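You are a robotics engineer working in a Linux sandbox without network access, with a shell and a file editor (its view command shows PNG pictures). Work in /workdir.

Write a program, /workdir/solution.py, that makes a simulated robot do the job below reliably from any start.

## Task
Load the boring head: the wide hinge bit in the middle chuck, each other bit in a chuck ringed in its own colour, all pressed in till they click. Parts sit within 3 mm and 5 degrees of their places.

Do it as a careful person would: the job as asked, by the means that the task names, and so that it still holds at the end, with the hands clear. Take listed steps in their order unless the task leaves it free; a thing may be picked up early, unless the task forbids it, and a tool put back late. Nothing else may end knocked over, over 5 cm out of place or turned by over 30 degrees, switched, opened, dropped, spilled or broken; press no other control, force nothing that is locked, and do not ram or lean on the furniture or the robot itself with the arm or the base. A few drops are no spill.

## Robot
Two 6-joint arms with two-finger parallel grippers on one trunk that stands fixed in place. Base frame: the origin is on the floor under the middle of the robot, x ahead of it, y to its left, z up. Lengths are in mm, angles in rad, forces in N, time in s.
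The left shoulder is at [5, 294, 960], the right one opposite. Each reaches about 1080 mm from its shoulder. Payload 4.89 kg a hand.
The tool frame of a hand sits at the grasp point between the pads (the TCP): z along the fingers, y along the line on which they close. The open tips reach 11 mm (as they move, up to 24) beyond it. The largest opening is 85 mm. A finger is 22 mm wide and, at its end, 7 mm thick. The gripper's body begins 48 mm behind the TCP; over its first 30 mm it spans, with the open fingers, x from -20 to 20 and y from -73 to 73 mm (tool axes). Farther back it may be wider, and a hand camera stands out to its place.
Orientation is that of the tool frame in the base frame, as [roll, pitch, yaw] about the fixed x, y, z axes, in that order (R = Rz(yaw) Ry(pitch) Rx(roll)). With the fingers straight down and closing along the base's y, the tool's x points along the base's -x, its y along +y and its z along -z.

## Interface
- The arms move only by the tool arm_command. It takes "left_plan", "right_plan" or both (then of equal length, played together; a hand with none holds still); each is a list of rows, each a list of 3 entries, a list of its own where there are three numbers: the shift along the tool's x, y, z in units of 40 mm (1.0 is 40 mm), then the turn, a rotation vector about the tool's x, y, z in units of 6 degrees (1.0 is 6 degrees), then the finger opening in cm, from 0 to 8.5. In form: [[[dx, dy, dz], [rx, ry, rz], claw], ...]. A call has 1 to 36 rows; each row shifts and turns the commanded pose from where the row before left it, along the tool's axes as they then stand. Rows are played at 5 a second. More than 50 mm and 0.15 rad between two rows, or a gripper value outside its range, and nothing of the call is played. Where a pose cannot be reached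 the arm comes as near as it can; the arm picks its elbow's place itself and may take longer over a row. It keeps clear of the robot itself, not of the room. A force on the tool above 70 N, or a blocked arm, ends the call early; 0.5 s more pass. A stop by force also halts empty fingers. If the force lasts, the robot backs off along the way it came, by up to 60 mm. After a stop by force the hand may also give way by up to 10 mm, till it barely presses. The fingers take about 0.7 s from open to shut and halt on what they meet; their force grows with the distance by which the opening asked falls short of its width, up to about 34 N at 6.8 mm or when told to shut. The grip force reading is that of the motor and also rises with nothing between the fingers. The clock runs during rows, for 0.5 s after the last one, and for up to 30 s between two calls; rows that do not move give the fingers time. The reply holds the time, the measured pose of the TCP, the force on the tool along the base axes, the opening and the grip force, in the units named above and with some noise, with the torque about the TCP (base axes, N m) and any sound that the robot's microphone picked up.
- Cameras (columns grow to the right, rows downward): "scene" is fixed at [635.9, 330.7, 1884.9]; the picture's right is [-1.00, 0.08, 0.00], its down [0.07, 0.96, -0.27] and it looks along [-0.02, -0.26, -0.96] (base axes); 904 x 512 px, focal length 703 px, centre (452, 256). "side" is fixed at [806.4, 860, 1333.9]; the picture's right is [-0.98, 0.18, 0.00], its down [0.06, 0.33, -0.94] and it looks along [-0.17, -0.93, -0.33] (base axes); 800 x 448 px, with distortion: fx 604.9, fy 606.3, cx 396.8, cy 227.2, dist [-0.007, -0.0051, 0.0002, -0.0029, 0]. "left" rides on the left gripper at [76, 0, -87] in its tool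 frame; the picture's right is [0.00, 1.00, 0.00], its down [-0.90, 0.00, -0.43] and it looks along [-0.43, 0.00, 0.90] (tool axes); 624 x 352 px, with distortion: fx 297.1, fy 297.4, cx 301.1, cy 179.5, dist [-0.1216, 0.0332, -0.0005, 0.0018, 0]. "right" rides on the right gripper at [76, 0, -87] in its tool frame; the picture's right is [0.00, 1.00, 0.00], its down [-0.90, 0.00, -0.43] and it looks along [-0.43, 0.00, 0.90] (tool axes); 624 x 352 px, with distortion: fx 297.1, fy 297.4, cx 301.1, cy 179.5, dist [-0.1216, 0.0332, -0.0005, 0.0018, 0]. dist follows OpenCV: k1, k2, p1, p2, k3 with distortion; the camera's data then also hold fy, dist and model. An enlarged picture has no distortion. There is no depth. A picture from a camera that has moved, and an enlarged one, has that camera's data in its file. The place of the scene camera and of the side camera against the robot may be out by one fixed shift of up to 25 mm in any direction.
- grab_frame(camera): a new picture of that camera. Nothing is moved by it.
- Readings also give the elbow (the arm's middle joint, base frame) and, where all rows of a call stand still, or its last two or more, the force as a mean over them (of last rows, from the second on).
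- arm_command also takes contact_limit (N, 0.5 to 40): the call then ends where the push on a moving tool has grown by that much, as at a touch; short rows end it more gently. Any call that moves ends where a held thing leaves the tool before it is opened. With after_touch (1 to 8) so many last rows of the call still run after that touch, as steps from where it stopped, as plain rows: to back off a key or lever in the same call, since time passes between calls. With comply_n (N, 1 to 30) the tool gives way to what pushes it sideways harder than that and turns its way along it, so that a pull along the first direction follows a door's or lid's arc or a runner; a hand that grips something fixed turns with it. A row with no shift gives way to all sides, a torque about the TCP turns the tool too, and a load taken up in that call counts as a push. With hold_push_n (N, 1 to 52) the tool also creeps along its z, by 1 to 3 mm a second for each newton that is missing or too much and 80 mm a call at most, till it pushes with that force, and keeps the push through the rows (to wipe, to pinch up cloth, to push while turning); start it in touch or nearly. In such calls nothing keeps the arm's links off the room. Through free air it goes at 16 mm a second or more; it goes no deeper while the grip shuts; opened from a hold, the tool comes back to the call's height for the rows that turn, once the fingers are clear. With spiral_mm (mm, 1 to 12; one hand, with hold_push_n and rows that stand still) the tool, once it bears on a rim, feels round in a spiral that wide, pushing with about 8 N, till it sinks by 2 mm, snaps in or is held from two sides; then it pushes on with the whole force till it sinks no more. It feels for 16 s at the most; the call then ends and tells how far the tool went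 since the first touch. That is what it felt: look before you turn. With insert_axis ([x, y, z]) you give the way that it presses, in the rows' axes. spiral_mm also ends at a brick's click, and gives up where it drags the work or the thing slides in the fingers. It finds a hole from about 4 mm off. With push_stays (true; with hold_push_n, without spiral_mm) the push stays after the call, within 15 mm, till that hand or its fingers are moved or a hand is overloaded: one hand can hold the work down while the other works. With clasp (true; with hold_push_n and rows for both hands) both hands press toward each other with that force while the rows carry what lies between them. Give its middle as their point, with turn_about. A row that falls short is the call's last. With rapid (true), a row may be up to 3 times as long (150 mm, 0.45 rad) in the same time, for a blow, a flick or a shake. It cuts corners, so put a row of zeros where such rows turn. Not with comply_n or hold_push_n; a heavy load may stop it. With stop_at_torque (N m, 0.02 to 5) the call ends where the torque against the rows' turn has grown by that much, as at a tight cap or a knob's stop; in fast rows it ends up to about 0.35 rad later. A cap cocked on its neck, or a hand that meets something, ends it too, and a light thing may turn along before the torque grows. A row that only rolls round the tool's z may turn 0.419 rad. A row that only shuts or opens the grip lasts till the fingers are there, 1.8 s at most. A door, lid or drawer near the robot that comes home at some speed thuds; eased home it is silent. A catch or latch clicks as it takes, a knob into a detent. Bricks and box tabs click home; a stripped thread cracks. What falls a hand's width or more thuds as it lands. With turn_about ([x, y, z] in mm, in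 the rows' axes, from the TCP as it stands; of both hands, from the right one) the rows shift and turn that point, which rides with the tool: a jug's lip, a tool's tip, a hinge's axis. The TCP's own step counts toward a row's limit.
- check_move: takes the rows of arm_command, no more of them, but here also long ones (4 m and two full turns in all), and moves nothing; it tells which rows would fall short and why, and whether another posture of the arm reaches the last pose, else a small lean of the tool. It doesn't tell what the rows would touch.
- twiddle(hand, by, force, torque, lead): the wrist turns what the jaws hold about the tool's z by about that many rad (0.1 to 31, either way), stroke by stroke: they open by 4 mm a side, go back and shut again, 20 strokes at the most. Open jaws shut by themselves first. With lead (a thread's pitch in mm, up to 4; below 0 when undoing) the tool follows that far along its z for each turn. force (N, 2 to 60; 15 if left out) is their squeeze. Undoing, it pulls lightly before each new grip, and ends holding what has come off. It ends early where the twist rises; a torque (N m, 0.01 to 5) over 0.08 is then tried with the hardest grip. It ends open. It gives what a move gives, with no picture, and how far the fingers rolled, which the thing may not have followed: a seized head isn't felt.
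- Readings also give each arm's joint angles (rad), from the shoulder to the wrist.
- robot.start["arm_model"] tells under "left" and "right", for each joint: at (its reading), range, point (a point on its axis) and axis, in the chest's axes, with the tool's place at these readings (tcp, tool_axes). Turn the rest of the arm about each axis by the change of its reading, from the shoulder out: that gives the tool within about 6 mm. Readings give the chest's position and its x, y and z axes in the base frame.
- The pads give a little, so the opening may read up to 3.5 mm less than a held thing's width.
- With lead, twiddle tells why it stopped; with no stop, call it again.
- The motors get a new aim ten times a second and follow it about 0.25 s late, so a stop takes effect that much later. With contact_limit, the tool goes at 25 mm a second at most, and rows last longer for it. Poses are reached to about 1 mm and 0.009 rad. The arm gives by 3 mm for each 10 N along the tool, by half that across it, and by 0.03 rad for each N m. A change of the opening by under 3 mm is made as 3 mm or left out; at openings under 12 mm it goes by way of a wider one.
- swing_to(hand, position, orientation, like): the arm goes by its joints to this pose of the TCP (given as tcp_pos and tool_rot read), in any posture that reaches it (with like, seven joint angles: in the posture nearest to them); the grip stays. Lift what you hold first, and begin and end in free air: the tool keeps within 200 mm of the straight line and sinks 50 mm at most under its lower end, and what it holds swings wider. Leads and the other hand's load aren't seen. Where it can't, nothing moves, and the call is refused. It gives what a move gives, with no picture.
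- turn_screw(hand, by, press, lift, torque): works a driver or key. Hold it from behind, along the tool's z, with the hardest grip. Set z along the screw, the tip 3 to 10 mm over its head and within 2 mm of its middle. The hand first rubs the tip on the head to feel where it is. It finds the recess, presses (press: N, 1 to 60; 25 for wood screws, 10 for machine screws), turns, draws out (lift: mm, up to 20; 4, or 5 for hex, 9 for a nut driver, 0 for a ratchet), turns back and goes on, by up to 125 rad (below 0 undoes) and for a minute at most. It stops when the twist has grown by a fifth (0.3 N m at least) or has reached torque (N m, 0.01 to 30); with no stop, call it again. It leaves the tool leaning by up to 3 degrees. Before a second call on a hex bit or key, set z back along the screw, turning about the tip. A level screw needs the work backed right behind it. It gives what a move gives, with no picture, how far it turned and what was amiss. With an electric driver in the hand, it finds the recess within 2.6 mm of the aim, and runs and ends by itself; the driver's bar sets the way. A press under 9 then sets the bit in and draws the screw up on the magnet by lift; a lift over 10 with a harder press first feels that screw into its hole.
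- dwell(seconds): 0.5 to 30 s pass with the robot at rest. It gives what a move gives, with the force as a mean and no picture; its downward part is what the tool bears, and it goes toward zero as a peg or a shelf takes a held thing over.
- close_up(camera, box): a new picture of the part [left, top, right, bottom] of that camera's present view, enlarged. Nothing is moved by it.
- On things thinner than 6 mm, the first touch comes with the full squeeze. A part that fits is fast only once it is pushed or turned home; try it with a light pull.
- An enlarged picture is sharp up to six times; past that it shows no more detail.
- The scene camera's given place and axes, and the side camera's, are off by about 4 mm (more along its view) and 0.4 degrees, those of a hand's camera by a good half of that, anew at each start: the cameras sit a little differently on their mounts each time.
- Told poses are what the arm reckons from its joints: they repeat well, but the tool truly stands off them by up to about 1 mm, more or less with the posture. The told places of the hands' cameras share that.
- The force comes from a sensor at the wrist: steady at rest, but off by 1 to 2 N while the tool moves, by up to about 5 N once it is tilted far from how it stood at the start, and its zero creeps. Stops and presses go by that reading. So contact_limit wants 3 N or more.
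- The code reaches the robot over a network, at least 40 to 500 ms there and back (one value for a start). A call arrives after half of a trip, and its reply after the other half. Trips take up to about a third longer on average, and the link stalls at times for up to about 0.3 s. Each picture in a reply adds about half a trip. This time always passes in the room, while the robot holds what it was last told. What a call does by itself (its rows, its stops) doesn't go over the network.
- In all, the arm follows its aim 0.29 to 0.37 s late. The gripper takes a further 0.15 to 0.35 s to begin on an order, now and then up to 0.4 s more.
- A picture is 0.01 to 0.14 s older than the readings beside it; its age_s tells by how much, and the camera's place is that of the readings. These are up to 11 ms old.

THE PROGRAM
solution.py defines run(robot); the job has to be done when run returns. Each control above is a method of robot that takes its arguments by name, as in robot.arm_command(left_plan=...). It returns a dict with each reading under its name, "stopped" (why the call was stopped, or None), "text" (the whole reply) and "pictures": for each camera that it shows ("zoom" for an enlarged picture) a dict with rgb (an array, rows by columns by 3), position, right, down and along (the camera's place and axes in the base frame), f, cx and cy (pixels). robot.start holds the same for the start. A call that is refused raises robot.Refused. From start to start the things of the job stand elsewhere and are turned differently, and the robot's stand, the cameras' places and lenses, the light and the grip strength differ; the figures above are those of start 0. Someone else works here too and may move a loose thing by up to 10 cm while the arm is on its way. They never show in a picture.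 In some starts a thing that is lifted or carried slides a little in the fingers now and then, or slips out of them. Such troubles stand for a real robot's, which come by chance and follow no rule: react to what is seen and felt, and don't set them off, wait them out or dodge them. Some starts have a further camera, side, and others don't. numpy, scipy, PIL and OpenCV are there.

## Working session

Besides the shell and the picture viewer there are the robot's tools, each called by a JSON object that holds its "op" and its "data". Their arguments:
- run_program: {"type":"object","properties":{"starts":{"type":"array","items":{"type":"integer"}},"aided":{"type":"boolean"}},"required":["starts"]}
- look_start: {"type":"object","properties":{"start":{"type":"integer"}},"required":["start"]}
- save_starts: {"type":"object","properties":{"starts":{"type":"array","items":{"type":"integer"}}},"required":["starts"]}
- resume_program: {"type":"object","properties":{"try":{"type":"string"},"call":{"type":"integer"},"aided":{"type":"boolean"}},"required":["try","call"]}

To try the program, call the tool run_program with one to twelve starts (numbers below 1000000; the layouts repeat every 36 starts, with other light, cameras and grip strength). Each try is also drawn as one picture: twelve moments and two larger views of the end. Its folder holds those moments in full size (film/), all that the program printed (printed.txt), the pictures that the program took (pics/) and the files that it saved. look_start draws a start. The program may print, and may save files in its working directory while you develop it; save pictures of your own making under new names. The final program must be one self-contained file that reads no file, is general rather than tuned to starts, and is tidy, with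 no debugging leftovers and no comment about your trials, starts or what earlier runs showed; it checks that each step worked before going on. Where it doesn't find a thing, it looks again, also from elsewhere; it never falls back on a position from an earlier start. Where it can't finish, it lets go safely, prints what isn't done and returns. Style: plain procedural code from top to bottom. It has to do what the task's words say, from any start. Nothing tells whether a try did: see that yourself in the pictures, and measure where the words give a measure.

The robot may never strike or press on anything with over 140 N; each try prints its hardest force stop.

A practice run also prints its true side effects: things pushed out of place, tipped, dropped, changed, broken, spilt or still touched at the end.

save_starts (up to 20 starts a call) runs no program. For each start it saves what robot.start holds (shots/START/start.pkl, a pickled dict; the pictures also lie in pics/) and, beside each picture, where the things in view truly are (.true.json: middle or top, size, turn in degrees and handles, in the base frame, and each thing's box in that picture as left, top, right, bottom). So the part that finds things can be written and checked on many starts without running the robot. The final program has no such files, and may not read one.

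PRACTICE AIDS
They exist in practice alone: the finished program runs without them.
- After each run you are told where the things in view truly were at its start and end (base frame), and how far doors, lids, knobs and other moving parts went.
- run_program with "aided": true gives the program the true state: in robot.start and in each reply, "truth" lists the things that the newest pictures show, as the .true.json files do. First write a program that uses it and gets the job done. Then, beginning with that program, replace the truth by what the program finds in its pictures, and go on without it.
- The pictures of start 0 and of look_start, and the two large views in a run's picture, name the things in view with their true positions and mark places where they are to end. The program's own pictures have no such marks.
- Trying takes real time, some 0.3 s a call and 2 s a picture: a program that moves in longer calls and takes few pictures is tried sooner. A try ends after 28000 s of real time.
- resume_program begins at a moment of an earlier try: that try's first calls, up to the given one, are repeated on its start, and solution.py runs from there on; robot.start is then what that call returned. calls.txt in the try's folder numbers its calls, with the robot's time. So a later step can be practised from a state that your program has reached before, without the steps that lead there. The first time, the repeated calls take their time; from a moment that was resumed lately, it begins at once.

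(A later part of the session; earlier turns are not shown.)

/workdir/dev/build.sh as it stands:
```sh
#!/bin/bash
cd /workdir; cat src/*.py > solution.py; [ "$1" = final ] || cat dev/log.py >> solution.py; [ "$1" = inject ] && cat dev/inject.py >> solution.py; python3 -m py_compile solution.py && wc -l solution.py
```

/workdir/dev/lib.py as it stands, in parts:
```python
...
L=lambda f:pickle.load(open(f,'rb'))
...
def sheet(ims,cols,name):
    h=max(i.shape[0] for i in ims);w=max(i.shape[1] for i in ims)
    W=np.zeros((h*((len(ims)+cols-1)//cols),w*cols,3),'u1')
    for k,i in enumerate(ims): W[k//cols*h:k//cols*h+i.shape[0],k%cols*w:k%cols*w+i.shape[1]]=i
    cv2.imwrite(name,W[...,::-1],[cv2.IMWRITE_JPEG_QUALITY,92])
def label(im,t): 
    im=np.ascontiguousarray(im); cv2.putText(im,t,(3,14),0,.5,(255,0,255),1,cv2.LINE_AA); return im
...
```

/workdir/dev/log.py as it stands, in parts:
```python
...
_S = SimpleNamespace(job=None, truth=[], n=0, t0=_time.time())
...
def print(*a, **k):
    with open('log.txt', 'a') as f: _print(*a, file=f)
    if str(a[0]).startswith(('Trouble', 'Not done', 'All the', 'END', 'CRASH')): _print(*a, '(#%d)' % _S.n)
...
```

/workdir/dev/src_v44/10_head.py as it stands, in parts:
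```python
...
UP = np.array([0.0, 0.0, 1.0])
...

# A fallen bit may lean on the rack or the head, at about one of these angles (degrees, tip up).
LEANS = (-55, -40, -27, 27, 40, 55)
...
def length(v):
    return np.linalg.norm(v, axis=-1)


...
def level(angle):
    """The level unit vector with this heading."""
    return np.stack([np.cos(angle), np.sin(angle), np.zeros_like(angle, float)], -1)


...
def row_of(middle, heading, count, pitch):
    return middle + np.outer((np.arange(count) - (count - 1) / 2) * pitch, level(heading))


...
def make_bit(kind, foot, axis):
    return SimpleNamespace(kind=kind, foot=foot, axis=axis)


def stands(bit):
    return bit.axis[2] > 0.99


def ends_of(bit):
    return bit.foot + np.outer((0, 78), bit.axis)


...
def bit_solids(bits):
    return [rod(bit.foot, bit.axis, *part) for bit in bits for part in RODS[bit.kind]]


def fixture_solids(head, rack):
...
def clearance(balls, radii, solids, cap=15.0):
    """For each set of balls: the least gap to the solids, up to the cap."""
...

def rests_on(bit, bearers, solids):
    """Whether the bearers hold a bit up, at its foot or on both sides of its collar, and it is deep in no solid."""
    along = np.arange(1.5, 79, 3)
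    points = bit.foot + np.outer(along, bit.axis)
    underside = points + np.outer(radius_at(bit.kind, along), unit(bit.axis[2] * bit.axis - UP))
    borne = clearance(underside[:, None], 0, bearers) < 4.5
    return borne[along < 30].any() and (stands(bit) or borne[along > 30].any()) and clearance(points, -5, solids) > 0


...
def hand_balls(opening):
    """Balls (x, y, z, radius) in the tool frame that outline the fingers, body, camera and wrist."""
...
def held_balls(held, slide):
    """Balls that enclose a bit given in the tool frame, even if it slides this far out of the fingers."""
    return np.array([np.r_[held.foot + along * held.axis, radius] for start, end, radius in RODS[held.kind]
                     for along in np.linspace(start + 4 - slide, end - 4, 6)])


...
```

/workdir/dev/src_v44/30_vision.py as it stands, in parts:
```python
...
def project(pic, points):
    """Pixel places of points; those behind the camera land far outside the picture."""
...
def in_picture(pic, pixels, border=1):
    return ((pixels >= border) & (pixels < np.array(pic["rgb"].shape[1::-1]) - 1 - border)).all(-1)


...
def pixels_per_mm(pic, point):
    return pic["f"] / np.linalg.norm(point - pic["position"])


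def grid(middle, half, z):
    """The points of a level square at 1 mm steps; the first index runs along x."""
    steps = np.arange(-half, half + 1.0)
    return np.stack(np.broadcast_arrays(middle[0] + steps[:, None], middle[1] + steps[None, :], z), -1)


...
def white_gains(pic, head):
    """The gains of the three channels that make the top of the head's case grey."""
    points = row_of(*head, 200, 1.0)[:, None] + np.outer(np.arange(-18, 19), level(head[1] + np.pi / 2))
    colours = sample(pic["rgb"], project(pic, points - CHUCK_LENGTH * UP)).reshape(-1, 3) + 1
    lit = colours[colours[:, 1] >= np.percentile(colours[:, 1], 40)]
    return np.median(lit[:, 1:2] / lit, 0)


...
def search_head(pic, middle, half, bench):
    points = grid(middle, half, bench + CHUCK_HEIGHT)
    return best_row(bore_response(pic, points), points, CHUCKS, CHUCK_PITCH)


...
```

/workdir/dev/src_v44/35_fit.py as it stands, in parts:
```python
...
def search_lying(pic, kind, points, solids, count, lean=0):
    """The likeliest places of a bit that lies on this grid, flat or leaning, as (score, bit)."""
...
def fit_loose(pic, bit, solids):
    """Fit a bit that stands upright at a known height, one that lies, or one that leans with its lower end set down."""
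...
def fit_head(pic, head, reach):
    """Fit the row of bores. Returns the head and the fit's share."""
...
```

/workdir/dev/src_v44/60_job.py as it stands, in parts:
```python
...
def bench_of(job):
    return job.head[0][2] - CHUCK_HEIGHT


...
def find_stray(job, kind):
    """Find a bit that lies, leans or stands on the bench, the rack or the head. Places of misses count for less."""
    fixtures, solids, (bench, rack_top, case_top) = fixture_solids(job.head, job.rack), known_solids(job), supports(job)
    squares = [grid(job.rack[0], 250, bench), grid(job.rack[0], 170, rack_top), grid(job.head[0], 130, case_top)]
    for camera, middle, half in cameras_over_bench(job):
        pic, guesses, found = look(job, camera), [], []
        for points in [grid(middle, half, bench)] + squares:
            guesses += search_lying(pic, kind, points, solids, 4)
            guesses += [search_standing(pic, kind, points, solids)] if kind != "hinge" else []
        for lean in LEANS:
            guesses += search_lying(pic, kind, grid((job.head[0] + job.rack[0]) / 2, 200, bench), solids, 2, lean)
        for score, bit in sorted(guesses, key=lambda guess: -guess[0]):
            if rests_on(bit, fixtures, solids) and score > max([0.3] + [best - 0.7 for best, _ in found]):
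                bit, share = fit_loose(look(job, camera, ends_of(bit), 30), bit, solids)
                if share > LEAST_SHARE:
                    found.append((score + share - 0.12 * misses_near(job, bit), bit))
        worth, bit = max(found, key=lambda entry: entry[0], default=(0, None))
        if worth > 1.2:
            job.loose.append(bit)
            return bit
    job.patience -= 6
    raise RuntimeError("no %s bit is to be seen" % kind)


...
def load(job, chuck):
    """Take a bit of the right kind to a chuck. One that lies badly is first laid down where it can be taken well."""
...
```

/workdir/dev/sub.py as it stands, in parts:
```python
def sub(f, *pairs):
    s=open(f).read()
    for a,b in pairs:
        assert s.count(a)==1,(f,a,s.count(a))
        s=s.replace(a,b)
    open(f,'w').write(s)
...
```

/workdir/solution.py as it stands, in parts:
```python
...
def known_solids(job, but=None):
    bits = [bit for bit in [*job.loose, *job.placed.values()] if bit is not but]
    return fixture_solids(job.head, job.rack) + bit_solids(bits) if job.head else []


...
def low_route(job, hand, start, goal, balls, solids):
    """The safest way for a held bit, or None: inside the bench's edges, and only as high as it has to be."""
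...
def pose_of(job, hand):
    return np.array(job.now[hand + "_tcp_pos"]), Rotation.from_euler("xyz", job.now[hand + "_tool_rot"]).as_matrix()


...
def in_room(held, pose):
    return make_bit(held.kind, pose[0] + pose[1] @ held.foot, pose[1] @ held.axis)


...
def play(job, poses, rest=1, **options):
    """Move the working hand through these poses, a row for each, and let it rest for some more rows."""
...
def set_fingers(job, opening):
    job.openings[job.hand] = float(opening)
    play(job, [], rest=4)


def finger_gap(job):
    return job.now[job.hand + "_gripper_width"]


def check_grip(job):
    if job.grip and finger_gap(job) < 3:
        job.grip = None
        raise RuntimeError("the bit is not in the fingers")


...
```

View /workdir/dev/m.jpg

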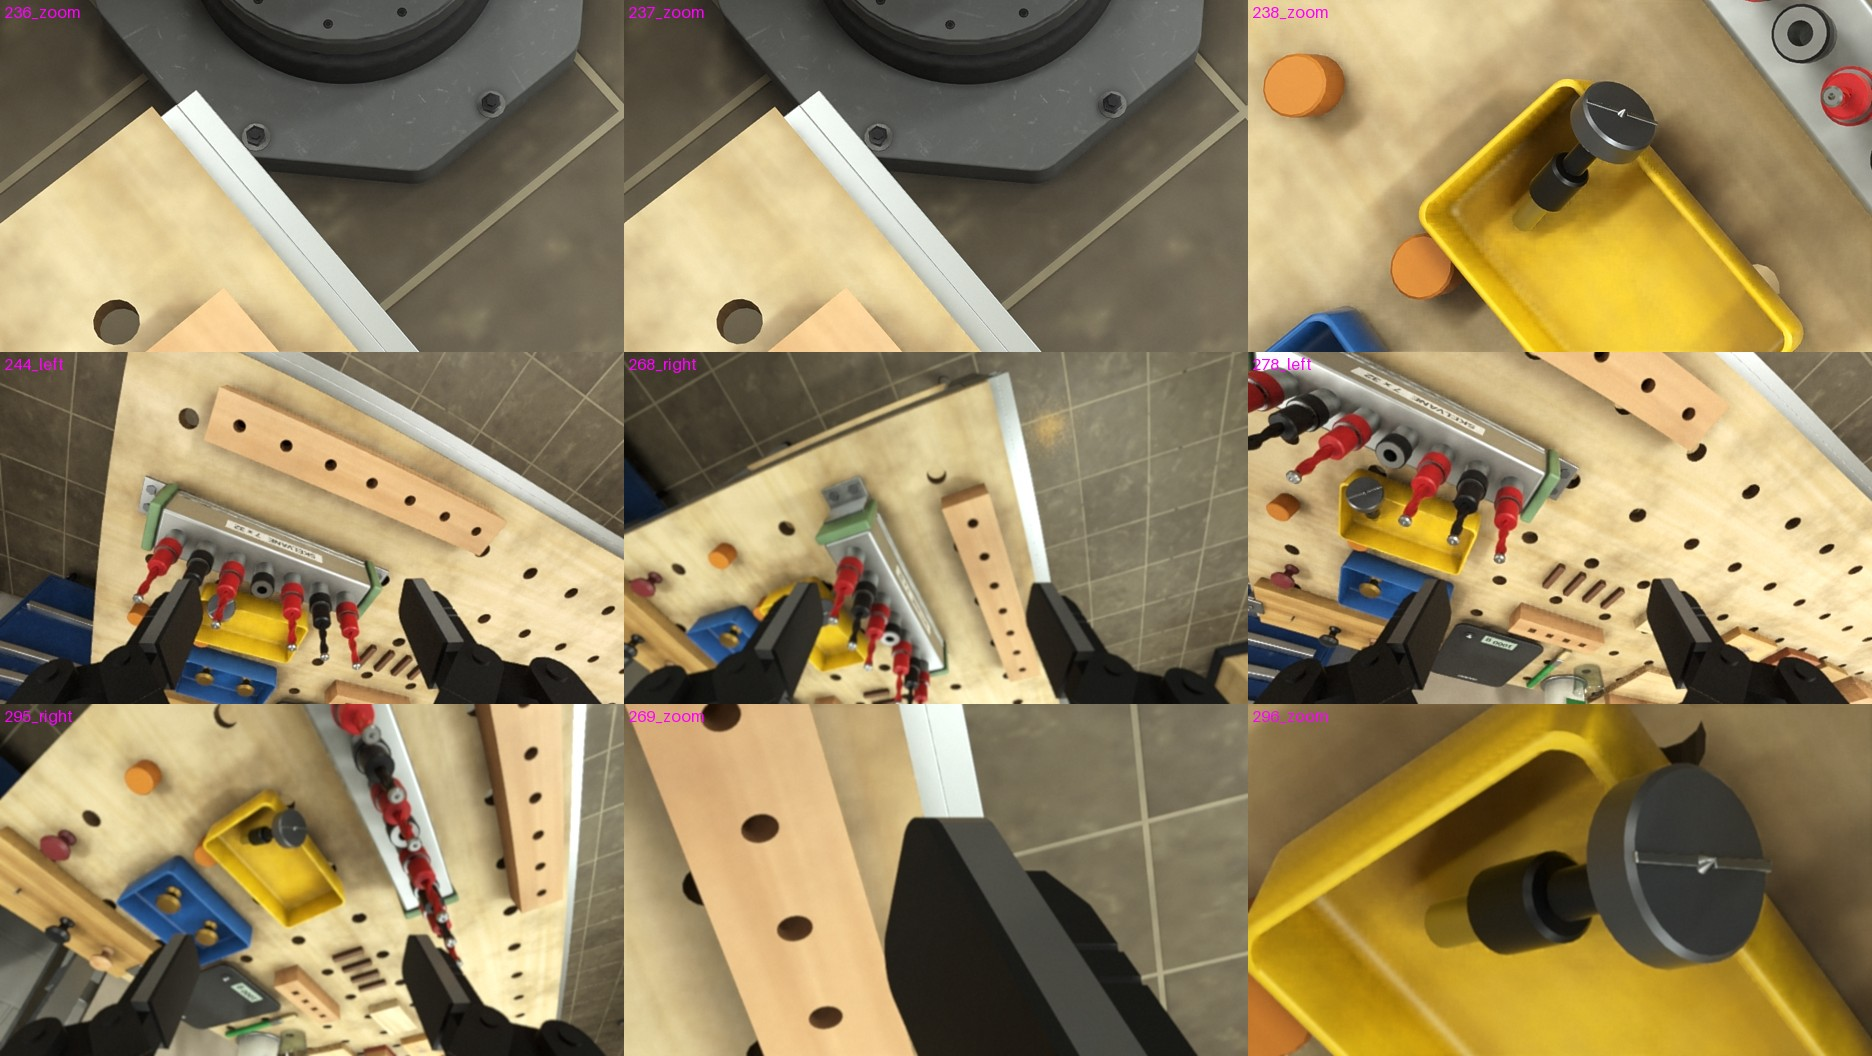

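```bash
cd /workdir; cat dev/lib.py | head -40; cat > dev/t53.py <<'E'
__name__='x'; exec(open('/workdir/dev/lib.py').read())
import json
def PIC(f):
    d=json.load(open(f+'.json')); d={k:(np.array(v) if isinstance(v,list) else v) for k,v in d.items()}
    d['rgb']=np.float32(cv2.imread(f+'.png')[...,::-1]); return d
P='runs/047_start192/pics/'
head=(np.array([714.,-7,987]),np.pi/4); rack=(np.array([670.,126,930]),np.radians(46))
z=PIC(P+'005_zoom'); s,*h=search_head(z,head[0],60,900.); seen,sh=fit_head(z,h,12); off=head[0]-seen[0]; g=white_gains(z,seen); print(off,sh,g)
fix=lambda p:dict(p,position=p['position']+off,rgb=np.float32(p['rgb']*g))
pic=fix(PIC(P+'235_scene')); zoom=fix(PIC(P+'238_zoom'))
fx=fixture_solids(head,rack); solids=fx+bit_solids([make_bit('red',c-20*UP,UP) for i,c in enumerate(row_of(*head,7,32)) if i!=3])
for lean in (0,)+LEANS:
    t=time.time(); G=search_lying(pic,'hinge',grid((head[0]+rack[0])/2,260,900.),solids,3,lean); t=time.time()-t
    for sc,b in G:
        near=length(ends_of(b).mean(0)-(778,-106,927))<40
        r=fit_loose(zoom,b,solids) if near else None
        print(lean,'%.2f'%sc,b.foot,'t%.1f'%t, '' if r is None else ('share %.2f'%r[1],r[0].foot+39.3*r[0].axis,'slope %.0f'%np.degrees(np.arcsin(r[0].axis[2]))))
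E
python3 dev/t53.py
```

```text
import glob, pickle, json, time, sys
src=''.join(open(f).read() for f in sorted(glob.glob('/workdir/src/*.py')))
open('/workdir/dev/_all.py','w').write(src)
exec(compile(src,'/workdir/dev/_all.py','exec'))
np.set_printoptions(suppress=True,precision=2,linewidth=200)
L=lambda f:pickle.load(open(f,'rb'))
def truth(s):
    th={}
    for f in glob.glob(f'/workdir/shots/{s}/pics/*.true.json'):
        for t in json.load(open(f))['things']: th[(t['name'],tuple(t['centre']))]=t
    return list(th.values())
def pose_r(r,h): return np.array(r[h+'_tcp_pos'],float), Rotation.from_euler('xyz',r[h+'_tool_rot']).as_matrix()
def draw(pic,pts,col=(0,255,0),im=None,k=1):
    if im is None: im=cv2.resize(pic['rgb'],None,fx=k,fy=k,interpolation=cv2.INTER_CUBIC)
    for u in project(pic,pts):
        if np.abs(u).max()<5000: cv2.circle(im,(np.round(((u+.5)*k-.5)*16).astype(int)).tolist(),10,col,-1,cv2.LINE_AA,4)
    return im
def sheet(ims,cols,name):
    h=max(i.shape[0] for i in ims);w=max(i.shape[1] for i in ims)
    W=np.zeros((h*((len(ims)+cols-1)//cols),w*cols,3),'u1')
    for k,i in enumerate(ims): W[k//cols*h:k//cols*h+i.shape[0],k%cols*w:k%cols*w+i.shape[1]]=i
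    cv2.imwrite(name,W[...,::-1],[cv2.IMWRITE_JPEG_QUALITY,92])
def label(im,t): 
    im=np.ascontiguousarray(im); cv2.putText(im,t,(3,14),0,.5,(255,0,255),1,cv2.LINE_AA); return im
def P(run,n):
    p=L(glob.glob(f'/workdir/runs/{run:03d}_*/p{n:03d}.pkl')[0]); p['rgb']=cv2.imdecode(p['rgb'],1); return p
[-34.21 -30.09  -8.15] 0.8923929676781308 [1.01 1.   1.07]
0 0.76 [ 768.8  -180.6   904.94] t0.6 
0 0.73 [620.11 -59.41 904.94] t0.6 
0 0.73 [ 675.3  -117.5   904.94] t0.6 
-55 0.77 [ 763.15 -166.14  966.3 ] t0.6 
-55 0.77 [ 753.16 -132.23  966.3 ] t0.6 
-55 0.75 [ 655.23 -102.65  966.3 ] t0.6 
-40 0.78 [ 764.22 -173.    952.94] t0.6 
-40 0.74 [ 664.69 -110.85  952.94] t0.6 
-40 0.74 [616.   -62.62 952.94] t0.6 
-27 0.77 [ 764.53 -180.19  938.41] t0.6 
-27 0.73 [ 673.39 -115.5   938.41] t0.6 
-27 0.73 [620.01 -59.32 938.41] t0.6 
27 0.75 [ 764.6  -173.1   903.34] t0.6 
27 0.74 [ 660.96 -122.08  903.34] t0.6 
27 0.73 [616.   -64.85 903.34] t0.6 
40 0.75 [ 696.9  -167.33  902.53] t0.7 
40 0.75 [ 761.14 -167.8   902.53] t0.7 
40 0.74 [ 738.3  -188.64  902.53] t0.7 
55 0.77 [ 757.04 -150.8   901.65] t0.7 
55 0.77 [ 602.96 -118.2   901.65] t0.7 
55 0.75 [ 697.68 -167.18  901.65] t0.7 
```

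```bash
cd /workdir; sed -i 's/head\[0\],60,900\./head[0],150,900./' dev/t53.py; python3 dev/t53.py
```

```text
[10.71 15.39 -9.  ] 0.9627982827140684 [1.01 1.   1.06]
0 0.77 [484.17  18.05 904.94] t0.7 
0 0.76 [ 813.8  -134.6   904.94] t0.7 ('share 0.37', array([ 777.82, -108.49,  912.47]), 'slope 13')
0 0.73 [637.65 -45.46 904.94] t0.7 
-55 0.77 [798.16 -86.23 966.3 ] t0.6 ('share 0.16', array([783.52, -97.22, 938.53]), 'slope -43')
-55 0.77 [ 808.15 -121.14  966.3 ] t0.6 ('share 0.46', array([ 777.97, -101.77,  941.26]), 'slope -49')
-55 0.76 [494.64  30.35 966.3 ] t0.6 
-40 0.78 [ 809.22 -128.    952.94] t0.7 ('share 0.30', array([ 779.61, -104.98,  933.53]), 'slope -29')
-40 0.77 [491.78  27.32 952.94] t0.7 
-40 0.73 [629.19 -50.63 952.94] t0.7 
-27 0.77 [492.86  20.99 938.41] t0.7 
-27 0.77 [ 809.53 -134.19  938.41] t0.7 ('share 0.23', array([ 782.54, -109.11,  925.91]), 'slope -14')
-27 0.73 [636.2  -45.25 938.41] t0.7 
27 0.76 [484.31  28.02 903.34] t0.7 
27 0.75 [ 809.6  -127.1   903.34] t0.7 ('share 0.72', array([ 778.41, -106.41,  923.46]), 'slope 30')
27 0.73 [ 734.52 -118.81  903.34] t0.7 ('share 0.15', array([ 767.54, -117.58,  929.96]), 'slope 43')
40 0.75 [ 741.9  -121.33  902.53] t0.7 ('share 0.22', array([ 761.35, -113.02,  936.08]), 'slope 60')
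40 0.75 [ 806.14 -121.8   902.53] t0.7 ('share 0.24', array([ 779.1 , -109.39,  933.44]), 'slope 54')
40 0.75 [484.65  30.3  902.53] t0.7 
55 0.77 [ 802.04 -104.8   901.65] t0.7 ('share 0.16', array([ 780.6 , -115.39,  936.9 ]), 'slope 64')
55 0.76 [454.7   -9.46 901.65] t0.7 
55 0.75 [ 741.68 -121.18  901.65] t0.7 ('share 0.27', array([ 758.47, -109.03,  938.93]), 'slope 71')
```

```bash
cd /workdir; python3 - <<'E'
import sys; sys.path.insert(0,'dev')
from sub import sub
sub('src/10_head.py',
('''def rests_on(bit, bearers, solids):
    """Whether the bearers hold a bit up, at its foot or on both sides of its collar, and it is deep in no solid."""
''','''def doubt_about(bit, bearers, solids):
    """How unlikely a bit is to rest here: the bearers should hold it up, at its foot or on both sides of its collar.

    One end may be propped on something else, but a bit is neither all in the air nor deep in a solid.
    """
'''),
('''    return borne[along < 30].any() and (stands(bit) or borne[along > 30].any()) and clearance(points, -5, solids) > 0
''','''    if not borne.any() or clearance(points, -5, solids) < 0:
        return np.inf
    return 0.0 if borne[along < 30].any() and (stands(bit) or borne[along > 30].any()) else 0.1
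'''),
('# A fallen bit may lean on the rack or the head, at about one of these angles','# A fallen bit may lean on something, at about one of these angles'))
sub('src/60_job.py',
('''            guesses += search_lying(pic, kind, grid((job.head[0] + job.rack[0]) / 2, 200, bench), solids, 2, lean)
        for score, bit in sorted(guesses, key=lambda guess: -guess[0]):
            if rests_on(bit, fixtures, solids) and score > max([0.3] + [best - 0.7 for best, _ in found]):
''','''            guesses += search_lying(pic, kind, grid(job.head[0], 240, bench), solids, 3, lean)
        guesses = [(score - doubt_about(bit, fixtures, solids), bit) for score, bit in guesses]
        for score, bit in sorted(guesses, key=lambda guess: -guess[0]):
            if score > max([0.3] + [best - 0.7 for best, _ in found]):
'''))
E
cat > dev/inject2.py <<'E'


# ---- injected drops along the low route, or over the tray
import os as _os
_no = int(_os.getcwd().split('start')[-1]) if 'start' in _os.getcwd() else 0
_rng = np.random.default_rng(_no)
_S.left = {'hinge': 3, 'black': 1, 'red': 0}
_travel = travel
def travel(job, goal, slide=0.0):
    kind = job.grip.held.kind if job.grip else None
    if slide and length(pose_of(job, job.hand)[0] - goal[0]) > 40 and _S.left[kind] > 0 and len(job.done) >= 4:
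        _S.left[kind] -= 1
        balls = np.vstack([hand_balls(finger_gap(job)), held_balls(job.grip.held, slide)])
        path = low_route(job, job.hand, pose_of(job, job.hand), goal, balls, known_solids(job))
        if path:
            tray = job.head[0] + 97 * level(-np.pi / 4)
            far = [length((ends_of(in_room(job.grip.held, p)).mean(0) - tray)[:2]) for p in path]
            k = int(np.argmin(far) + _rng.integers(-1, 3)) if min(far) < 60 else int(_rng.integers(2, len(path) - 2))
            play(job, path[:k], rest=1)
            if kind != 'hinge':
                p, R = pose_of(job, job.hand); b = in_room(job.grip.held, (p, R))
                _travel(job, (p + np.r_[(tray - b.foot)[:2] + _rng.normal(0, 12, 2), bench_of(job) + 70 - b.foot[2]], R))
            print('Trouble INJECTED at row %d of %d' % (k, len(path)), kind, ends_of(in_room(job.grip.held, pose_of(job, job.hand))).mean(0), 'tray %.0f' % min(far))
            job.openings[job.hand] = job.grip.width + 8; play(job, [], rest=5); set_fingers(job, 0)
            check_grip(job)
    return _travel(job, goal, slide)
E
dev/build.sh; cat dev/inject2.py >> solution.py; python3 -m py_compile solution.py; python3 - <<'E'
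import json,glob
for s in (11,24,28):
    for f in glob.glob(f'/workdir/shots/{s}/pics/*.true.json'):
        for t in json.load(open(f))['things']:
            if 'tray' in t['name']: print(s,t)
E
```

```text
1554 solution.py
```

```bash
cd /workdir; sed -i 's/tray = job.head\[0\] + 97 \* level(-np.pi \/ 4)/tray = job.head[0] + (99, -71, 0)/; s/min(far) < 60/min(far) < 75/' dev/inject2.py; dev/build.sh; cat dev/inject2.py >> solution.py; python3 -m py_compile solution.py
```

```text
1554 solution.py
```

{"op": "run_program", "data": {"starts": [192,324,327,333,345,348,354,357], "aided": true}}

```text
start 192: the program ran to its end; ended at 1204 s after 691 calls; force stops 0; side effects: none; picture: runs/048_start192/film.png
truly, at the start (base frame, mm): red dowel bit middle [702.0, 159.0, 949.0], turned -44.0 degrees; black dowel bit middle [606.0, 59.0, 949.0], turned -44.0 degrees; red dowel bit middle [670.0, 126.0, 949.0], turned -44.0 degrees; hinge bit middle [764.0, 120.0, 912.0], turned 31.0 degrees; red dowel bit middle [574.0, 26.0, 949.0], turned -44.0 degrees; black dowel bit middle [734.0, 192.0, 949.0], turned -44.0 degrees; red dowel bit middle [638.0, 92.0, 949.0], turned -44.0 degrees; bit block middle [670.0, 126.0, 915.0], turned -134.0 degrees
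truly, at the end (base frame, mm): red dowel bit middle [646.0, -75.0, 1007.0], turned -47.0 degrees; black dowel bit middle [759.0, 39.0, 1007.0], turned -37.0 degrees; red dowel bit middle [692.0, -29.0, 1007.0], turned -57.0 degrees; hinge bit middle [822.0, 10.0, 912.0], turned 114.0 degrees; red dowel bit middle [782.0, 61.0, 1007.0], turned -44.0 degrees; black dowel bit middle [669.0, -52.0, 1007.0], turned -21.0 degrees; red dowel bit middle [737.0, 16.0, 1007.0], turned -37.0 degrees
Trouble INJECTED at row 16 of 22 black [ 829.9  -76.8 1008.6] tray 134 (#128)
Trouble: the bit is not in the fingers (#130)
Trouble: the fingers did not close on the black bit (#147)
Trouble: the fingers did not close on the black bit (#164)
Trouble: the fingers did not close on the black bit (#181)
Trouble INJECTED at row 15 of 25 hinge [ 778.8   15.1 1059.4] tray 98 (#270)
Trouble: the bit is not in the fingers (#272)
Trouble: the fingers met something on their way to the bit (#284)
Trouble: the hinge bit is not where it was (#294)
Trouble: the hinge bit is not where it was (#312)
Trouble: the hinge bit is not where it was (#345)
Trouble: the hinge bit is not where it was (#379)
Trouble: the hinge bit is not where it was (#413)
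Trouble: no hinge bit is to be seen (#689)
Not done: no bit has clicked into chucks [3]. (#691)
END calls 691 real 2503 (#691)

start 324: the program ran to its end; ended at 1224 s after 759 calls; force stops 0; side effects: none; picture: runs/048_start324/film.png
truly, at the start (base frame, mm): red dowel bit middle [831.0, 120.0, 949.0], turned -39.0 degrees; black dowel bit middle [745.0, 12.0, 949.0], turned -39.0 degrees; red dowel bit middle [802.0, 84.0, 949.0], turned -39.0 degrees; hinge bit middle [911.0, 268.0, 912.0], turned 102.0 degrees; red dowel bit middle [716.0, -24.0, 949.0], turned -39.0 degrees; black dowel bit middle [859.0, 156.0, 949.0], turned -39.0 degrees; red dowel bit middle [773.0, 48.0, 949.0], turned -39.0 degrees
truly, at the end (base frame, mm): red dowel bit middle [788.0, -75.0, 1007.0], turned -2.0 degrees; black dowel bit middle [901.0, 38.0, 1007.0], turned -5.0 degrees; red dowel bit middle [833.0, -30.0, 1007.0], turned -46.0 degrees; hinge bit middle [1055.0, -115.0, 939.0], turned -12.0 degrees; red dowel bit middle [923.0, 61.0, 1007.0], turned -30.0 degrees; black dowel bit middle [810.0, -52.0, 1007.0], turned 34.0 degrees; red dowel bit middle [878.0, 16.0, 1007.0], turned -5.0 degrees
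Trouble: no clear way for the hand (#116)
Trouble INJECTED at row 8 of 29 hinge [1021.5  147.1  972.5] tray 101 (#194)
Trouble: the bit is not in the fingers (#196)
Trouble INJECTED at row 14 of 30 hinge [943.  -75.8 982.5] tray 12 (#223)
Trouble: the bit is not in the fingers (#225)
Trouble INJECTED at row 2 of 17 hinge [972.  -87.7 975.7] tray 5 (#244)
Trouble: the bit is not in the fingers (#246)
Trouble: no hinge bit is to be seen (#502)
Trouble: no hinge bit is to be seen (#757)
Not done: no bit has clicked into chucks [3]. (#759)
END calls 759 real 2536 (#759)

start 327: the program ran to its end; ended at 955 s after 365 calls; force stops 0; side effects: none; picture: runs/048_start327/film.png
truly, at the start (base frame, mm): red dowel bit middle [711.0, 113.0, 949.0], turned -43.0 degrees; black dowel bit middle [616.0, 12.0, 949.0], turned -43.0 degrees; red dowel bit middle [679.0, 79.0, 949.0], turned -43.0 degrees; hinge bit middle [816.0, 210.0, 912.0], turned 174.0 degrees; red dowel bit middle [585.0, -22.0, 949.0], turned -43.0 degrees; black dowel bit middle [742.0, 146.0, 949.0], turned -43.0 degrees; red dowel bit middle [648.0, 45.0, 949.0], turned -43.0 degrees; bench dog middle [720.0, -265.0, 898.0], turned -45.0 degrees; yellow parts tray middle [778.0, -113.0, 917.0], turned 45.0 degrees; bench dog middle [788.0, -197.0, 898.0], turned -45.0 degrees; bit block middle [679.0, 79.0, 915.0], turned -133.0 degrees; brass knob middle [870.0, -240.0, 918.0], turned 161.0 degrees
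truly, at the end (base frame, mm): red dowel bit middle [610.0, -110.0, 1007.0], turned -37.0 degrees; black dowel bit middle [724.0, 3.0, 1007.0], turned -32.0 degrees; red dowel bit middle [656.0, -65.0, 1007.0], turned -48.0 degrees; hinge bit middle [679.0, -43.0, 1006.0], turned -103.0 degrees; red dowel bit middle [747.0, 25.0, 1007.0], turned -43.0 degrees; black dowel bit middle [633.0, -88.0, 1007.0], turned -122.0 degrees; red dowel bit middle [701.0, -20.0, 1007.0], turned -33.0 degrees
Trouble INJECTED at row 13 of 28 black [ 772.6 -125.6 1008.2] tray 62 (#116)
Trouble: the bit is not in the fingers (#118)
Trouble: the fingers did not close on the black bit (#135)
Trouble INJECTED at row 19 of 31 hinge [863.6   2.9 974.4] tray 64 (#230)
Trouble: the bit is not in the fingers (#232)
Trouble INJECTED at row 14 of 27 hinge [776.2 -86.3 994.3] tray 28 (#246)
Trouble: the bit is not in the fingers (#248)
Trouble: the fingers met something on their way to the bit (#260)
Trouble: the fingers met something on their way to the bit (#272)
Trouble INJECTED at row 10 of 27 hinge [ 736.4 -115.2  977.8] tray 37 (#297)
Trouble: the bit is not in the fingers (#299)
Trouble: the fingers met something on their way to the bit (#313)
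All the bits have clicked in. (#365)
END calls 365 real 1690 (#365)

start 333: the program ran to its end; ended at 1248 s after 568 calls; force stops 0; side effects: head bit on the floor; picture: runs/048_start333/film.png
truly, at the start (base frame, mm): red dowel bit middle [771.0, 114.0, 949.0], turned -41.0 degrees; black dowel bit middle [681.0, 10.0, 949.0], turned -41.0 degrees; red dowel bit middle [741.0, 80.0, 949.0], turned -41.0 degrees; hinge bit middle [863.0, 208.0, 912.0], turned 147.0 degrees; red dowel bit middle [651.0, -25.0, 949.0], turned -41.0 degrees; black dowel bit middle [801.0, 149.0, 949.0], turned -41.0 degrees; red dowel bit middle [711.0, 45.0, 949.0], turned -41.0 degrees; bit block middle [741.0, 80.0, 915.0], turned -131.0 degrees
truly, at the end (base frame, mm): red dowel bit middle [682.0, -110.0, 1007.0], turned -35.0 degrees; black dowel bit middle [795.0, 3.0, 1007.0], turned -35.0 degrees; red dowel bit middle [727.0, -65.0, 1007.0], turned -46.0 degrees; hinge bit middle [147.0, 194.0, 12.0], turned -130.0 degrees; red dowel bit middle [817.0, 25.0, 1007.0], turned -44.0 degrees; black dowel bit middle [704.0, -88.0, 1007.0], turned -33.0 degrees; red dowel bit middle [772.0, -20.0, 1007.0], turned -31.0 degrees
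Trouble INJECTED at row 13 of 28 black [ 876.6 -122.2 1008.6] tray 67 (#119)
Trouble: the bit is not in the fingers (#121)
Trouble: the hinge bit cannot be taken as planned (#216)
Trouble: the hinge bit cannot be taken as planned (#226)
Trouble: the fingers met something on their way to the bit (#238)
Trouble: the fingers met something on their way to the bit (#250)
Trouble: the fingers met something on their way to the bit (#262)
Trouble: the fingers met something on their way to the bit (#274)
Trouble INJECTED at row 25 of 30 hinge [ 756.3  -38.  1097.2] tray 114 (#300)
Trouble: the bit is not in the fingers (#302)
Trouble: no hinge bit is to be seen (#566)
Not done: no bit has clicked into chucks [3]. (#568)
END calls 568 real 2367 (#568)

start 345: the program ran to its end; ended at 1080 s after 368 calls; force stops 0; side effects: none; picture: runs/048_start345/film.png
truly, at the start (base frame, mm): red dowel bit middle [732.0, 172.0, 949.0], turned -37.0 degrees; black dowel bit middle [649.0, 62.0, 949.0], turned -37.0 degrees; red dowel bit middle [704.0, 135.0, 949.0], turned -37.0 degrees; hinge bit middle [877.0, 306.0, 912.0], turned 71.0 degrees; red dowel bit middle [621.0, 25.0, 949.0], turned -37.0 degrees; black dowel bit middle [760.0, 209.0, 949.0], turned -37.0 degrees; red dowel bit middle [677.0, 99.0, 949.0], turned -37.0 degrees; bit block middle [704.0, 135.0, 915.0], turned -127.0 degrees
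truly, at the end (base frame, mm): red dowel bit middle [717.0, -4.0, 1007.0], turned 5.0 degrees; black dowel bit middle [830.0, 110.0, 1007.0], turned 18.0 degrees; red dowel bit middle [762.0, 41.0, 1007.0], turned -41.0 degrees; hinge bit middle [785.0, 64.0, 1006.0], turned -120.0 degrees; red dowel bit middle [853.0, 132.0, 1007.0], turned -30.0 degrees; black dowel bit middle [740.0, 19.0, 1007.0], turned -160.0 degrees; red dowel bit middle [808.0, 86.0, 1007.0], turned 9.0 degrees
Trouble INJECTED at row 7 of 21 black [ 883.7   -0.3 1007.8] tray 147 (#124)
Trouble: the bit is not in the fingers (#126)
Trouble: the fingers did not close on the black bit (#150)
Trouble: the fingers met something on their way to the bit (#167)
Trouble: no clear way for the hand (#168)
Trouble: no clear way for the hand (#168)
Trouble: no clear way for the hand (#181)
Trouble INJECTED at row 22 of 36 hinge [ 805.8  156.2 1032.8] tray 122 (#275)
Trouble: the bit is not in the fingers (#277)
Trouble INJECTED at row 4 of 20 hinge [807.7 163.5 970.7] tray 122 (#291)
Trouble: the bit is not in the fingers (#293)
Trouble INJECTED at row 5 of 23 hinge [838.  221.  964.4] tray 122 (#318)
Trouble: the bit is not in the fingers (#320)
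All the bits have clicked in. (#368)
END calls 368 real 1783 (#368)

start 348: the program ran to its end; ended at 1773 s after 1199 calls; force stops 0; side effects: none; picture: runs/048_start348/film.png
truly, at the start (base frame, mm): red dowel bit middle [772.0, 129.0, 949.0], turned -50.0 degrees; black dowel bit middle [666.0, 41.0, 949.0], turned -50.0 degrees; red dowel bit middle [737.0, 100.0, 949.0], turned -50.0 degrees; hinge bit middle [819.0, 228.0, 912.0], turned 63.0 degrees; red dowel bit middle [631.0, 11.0, 949.0], turned -50.0 degrees; black dowel bit middle [807.0, 159.0, 949.0], turned -50.0 degrees; red dowel bit middle [701.0, 70.0, 949.0], turned -50.0 degrees; bit block middle [737.0, 100.0, 915.0], turned -140.0 degrees
truly, at the end (base frame, mm): red dowel bit middle [752.0, -40.0, 1007.0], turned -11.0 degrees; black dowel bit middle [866.0, 73.0, 1007.0], turned -11.0 degrees; red dowel bit middle [798.0, 6.0, 1007.0], turned -55.0 degrees; hinge bit middle [867.0, 240.0, 939.0], turned 68.0 degrees; red dowel bit middle [888.0, 96.0, 1007.0], turned -34.0 degrees; black dowel bit middle [775.0, -17.0, 1007.0], turned 52.0 degrees; red dowel bit middle [843.0, 51.0, 1007.0], turned -4.0 degrees
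Trouble: no clear way for the hand (#118)
Trouble INJECTED at row 6 of 24 hinge [859.9 177.6 989.6] tray 122 (#201)
Trouble: the bit is not in the fingers (#203)
Trouble: the hinge bit is not where it was (#309)
Trouble: the hinge bit is not where it was (#414)
Trouble: the hinge bit is not where it was (#673)
Trouble: no hinge bit is to be seen (#930)
Trouble: the hinge bit is not where it was (#945)
Trouble: no hinge bit is to be seen (#1197)
Not done: no bit has clicked into chucks [3]. (#1199)
END calls 1199 real 3535 (#1199)

start 354: the program ran to its end; ended at 1210 s after 767 calls; force stops 0; side effects: none; picture: runs/048_start354/film.png
truly, at the start (base frame, mm): red dowel bit middle [836.0, 183.0, 949.0], turned -48.0 degrees; black dowel bit middle [734.0, 91.0, 949.0], turned -48.0 degrees; red dowel bit middle [802.0, 152.0, 949.0], turned -48.0 degrees; hinge bit middle [910.0, 305.0, 912.0], turned 140.0 degrees; red dowel bit middle [700.0, 60.0, 949.0], turned -48.0 degrees; black dowel bit middle [870.0, 214.0, 949.0], turned -48.0 degrees; red dowel bit middle [768.0, 122.0, 949.0], turned -48.0 degrees; bit block middle [802.0, 152.0, 915.0], turned -138.0 degrees
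truly, at the end (base frame, mm): red dowel bit middle [752.0, -39.0, 1007.0], turned -6.0 degrees; black dowel bit middle [865.0, 74.0, 1007.0], turned -11.0 degrees; red dowel bit middle [798.0, 6.0, 1007.0], turned -58.0 degrees; hinge bit middle [828.0, 30.0, 1021.0], turned 34.0 degrees; red dowel bit middle [888.0, 96.0, 1007.0], turned -39.0 degrees; black dowel bit middle [775.0, -17.0, 1007.0], turned -62.0 degrees; red dowel bit middle [843.0, 52.0, 1007.0], turned -7.0 degrees
Trouble: no clear way for the hand (#117)
Trouble INJECTED at row 19 of 32 hinge [ 738.8   22.9 1026.8] tray 122 (#201)
Trouble: the bit is not in the fingers (#203)
Trouble INJECTED at row 19 of 25 hinge [ 792.8   52.6 1051.3] tray 122 (#229)
Trouble: the bit is not in the fingers (#231)
Trouble INJECTED at row 21 of 24 hinge [ 820.9   28.1 1062.3] tray 122 (#246)
Trouble: the bit is not in the fingers (#248)
Trouble: the hinge bit is not where it was (#255)
Trouble: no hinge bit is to be seen (#512)
Trouble: no hinge bit is to be seen (#765)
Not done: no bit has clicked into chucks [3]. (#767)
END calls 767 real 2526 (#767)

start 357: the program ran to its end; ended at 1365 s after 511 calls; force stops 0; side effects: none; picture: runs/048_start357/film.png
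truly, at the start (base frame, mm): red dowel bit middle [797.0, 30.0, 949.0], turned -50.0 degrees; black dowel bit middle [691.0, -59.0, 949.0], turned -50.0 degrees; red dowel bit middle [761.0, 1.0, 949.0], turned -50.0 degrees; hinge bit middle [889.0, 38.0, 912.0], turned -138.0 degrees; red dowel bit middle [656.0, -88.0, 949.0], turned -50.0 degrees; black dowel bit middle [832.0, 60.0, 949.0], turned -50.0 degrees; red dowel bit middle [726.0, -29.0, 949.0], turned -50.0 degrees; bit block middle [761.0, 1.0, 915.0], turned -140.0 degrees; bench dog middle [790.0, -336.0, 898.0], turned -45.0 degrees; yellow parts tray middle [849.0, -184.0, 917.0], turned 45.0 degrees; bench dog middle [858.0, -268.0, 898.0], turned -45.0 degrees
truly, at the end (base frame, mm): red dowel bit middle [682.0, -181.0, 1007.0], turned -33.0 degrees; black dowel bit middle [795.0, -68.0, 1007.0], turned -34.0 degrees; red dowel bit middle [727.0, -136.0, 1007.0], turned -57.0 degrees; hinge bit middle [750.0, -113.0, 1006.0], turned -107.0 degrees; red dowel bit middle [818.0, -45.0, 1007.0], turned -54.0 degrees; black dowel bit middle [704.0, -158.0, 1007.0], turned 13.0 degrees; red dowel bit middle [772.0, -91.0, 1007.0], turned -33.0 degrees
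Trouble INJECTED at row 14 of 26 black [ 855.  -184.2 1010.8] tray 52 (#123)
Trouble: the bit is not in the fingers (#125)
Trouble: the bit did not go into its chuck (#227)
Trouble INJECTED at row 9 of 32 hinge [860.   43.5 968.8] tray 107 (#382)
Trouble: the bit is not in the fingers (#384)
Trouble INJECTED at row 20 of 23 hinge [ 750.5 -112.6 1063.7] tray 80 (#398)
Trouble: the bit is not in the fingers (#400)
Trouble INJECTED at row 12 of 22 hinge [ 814.  -179.6  999.2] tray 33 (#426)
Trouble: the bit is not in the fingers (#428)
Trouble: the fingers met something on their way to the bit (#441)
Trouble: the fingers met something on their way to the bit (#455)
All the bits have clicked in. (#511)
END calls 511 real 2183 (#511)
```

```bash
cd /workdir; cat > dev/t54.py <<'E'
__name__='x'; exec(open('/workdir/dev/lib.py').read())
# crop the last scene view and the nearest hand view round a place
def views(run,pt,n=3):
    out=[]
    for f in sorted(glob.glob(f'runs/{run}/p*.pkl'))[::-1]:
        p=L(f); p['rgb']=cv2.imdecode(p['rgb'],1); u=project(p,np.array(pt,float))
        k=pixels_per_mm(p,np.array(pt,float))
        if in_picture(p,u,min(45*k,150)) and k>2 and all(length(p['position']-q[0])>60 for q in out):
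            h=int(70*k); im=cv2.warpAffine(p['rgb'],np.float32([[165/h,0,200-u[0]*165/h],[0,165/h,165-u[1]*165/h]]),(400,330),flags=cv2.INTER_AREA)
            out.append((p['position'],label(im,'%s #%d'%(run,p['n']))))
            if len(out)==n: break
    return [o[1] for o in out]+[np.zeros((330,400,3),'u1')]*(n-len(out))
if len(sys.argv)>1:
    a=sys.argv[1:]; sheet(sum((views(a[i],eval(a[i+1]),4) for i in range(0,len(a),2)),[]),4,'dev/m.jpg')
E
python3 dev/t54.py 048_start192 822,10,912 048_start324 1055,-115,939 048_start348 867,240,939 048_start354 828,30,1021
```

```text
(no output)
```

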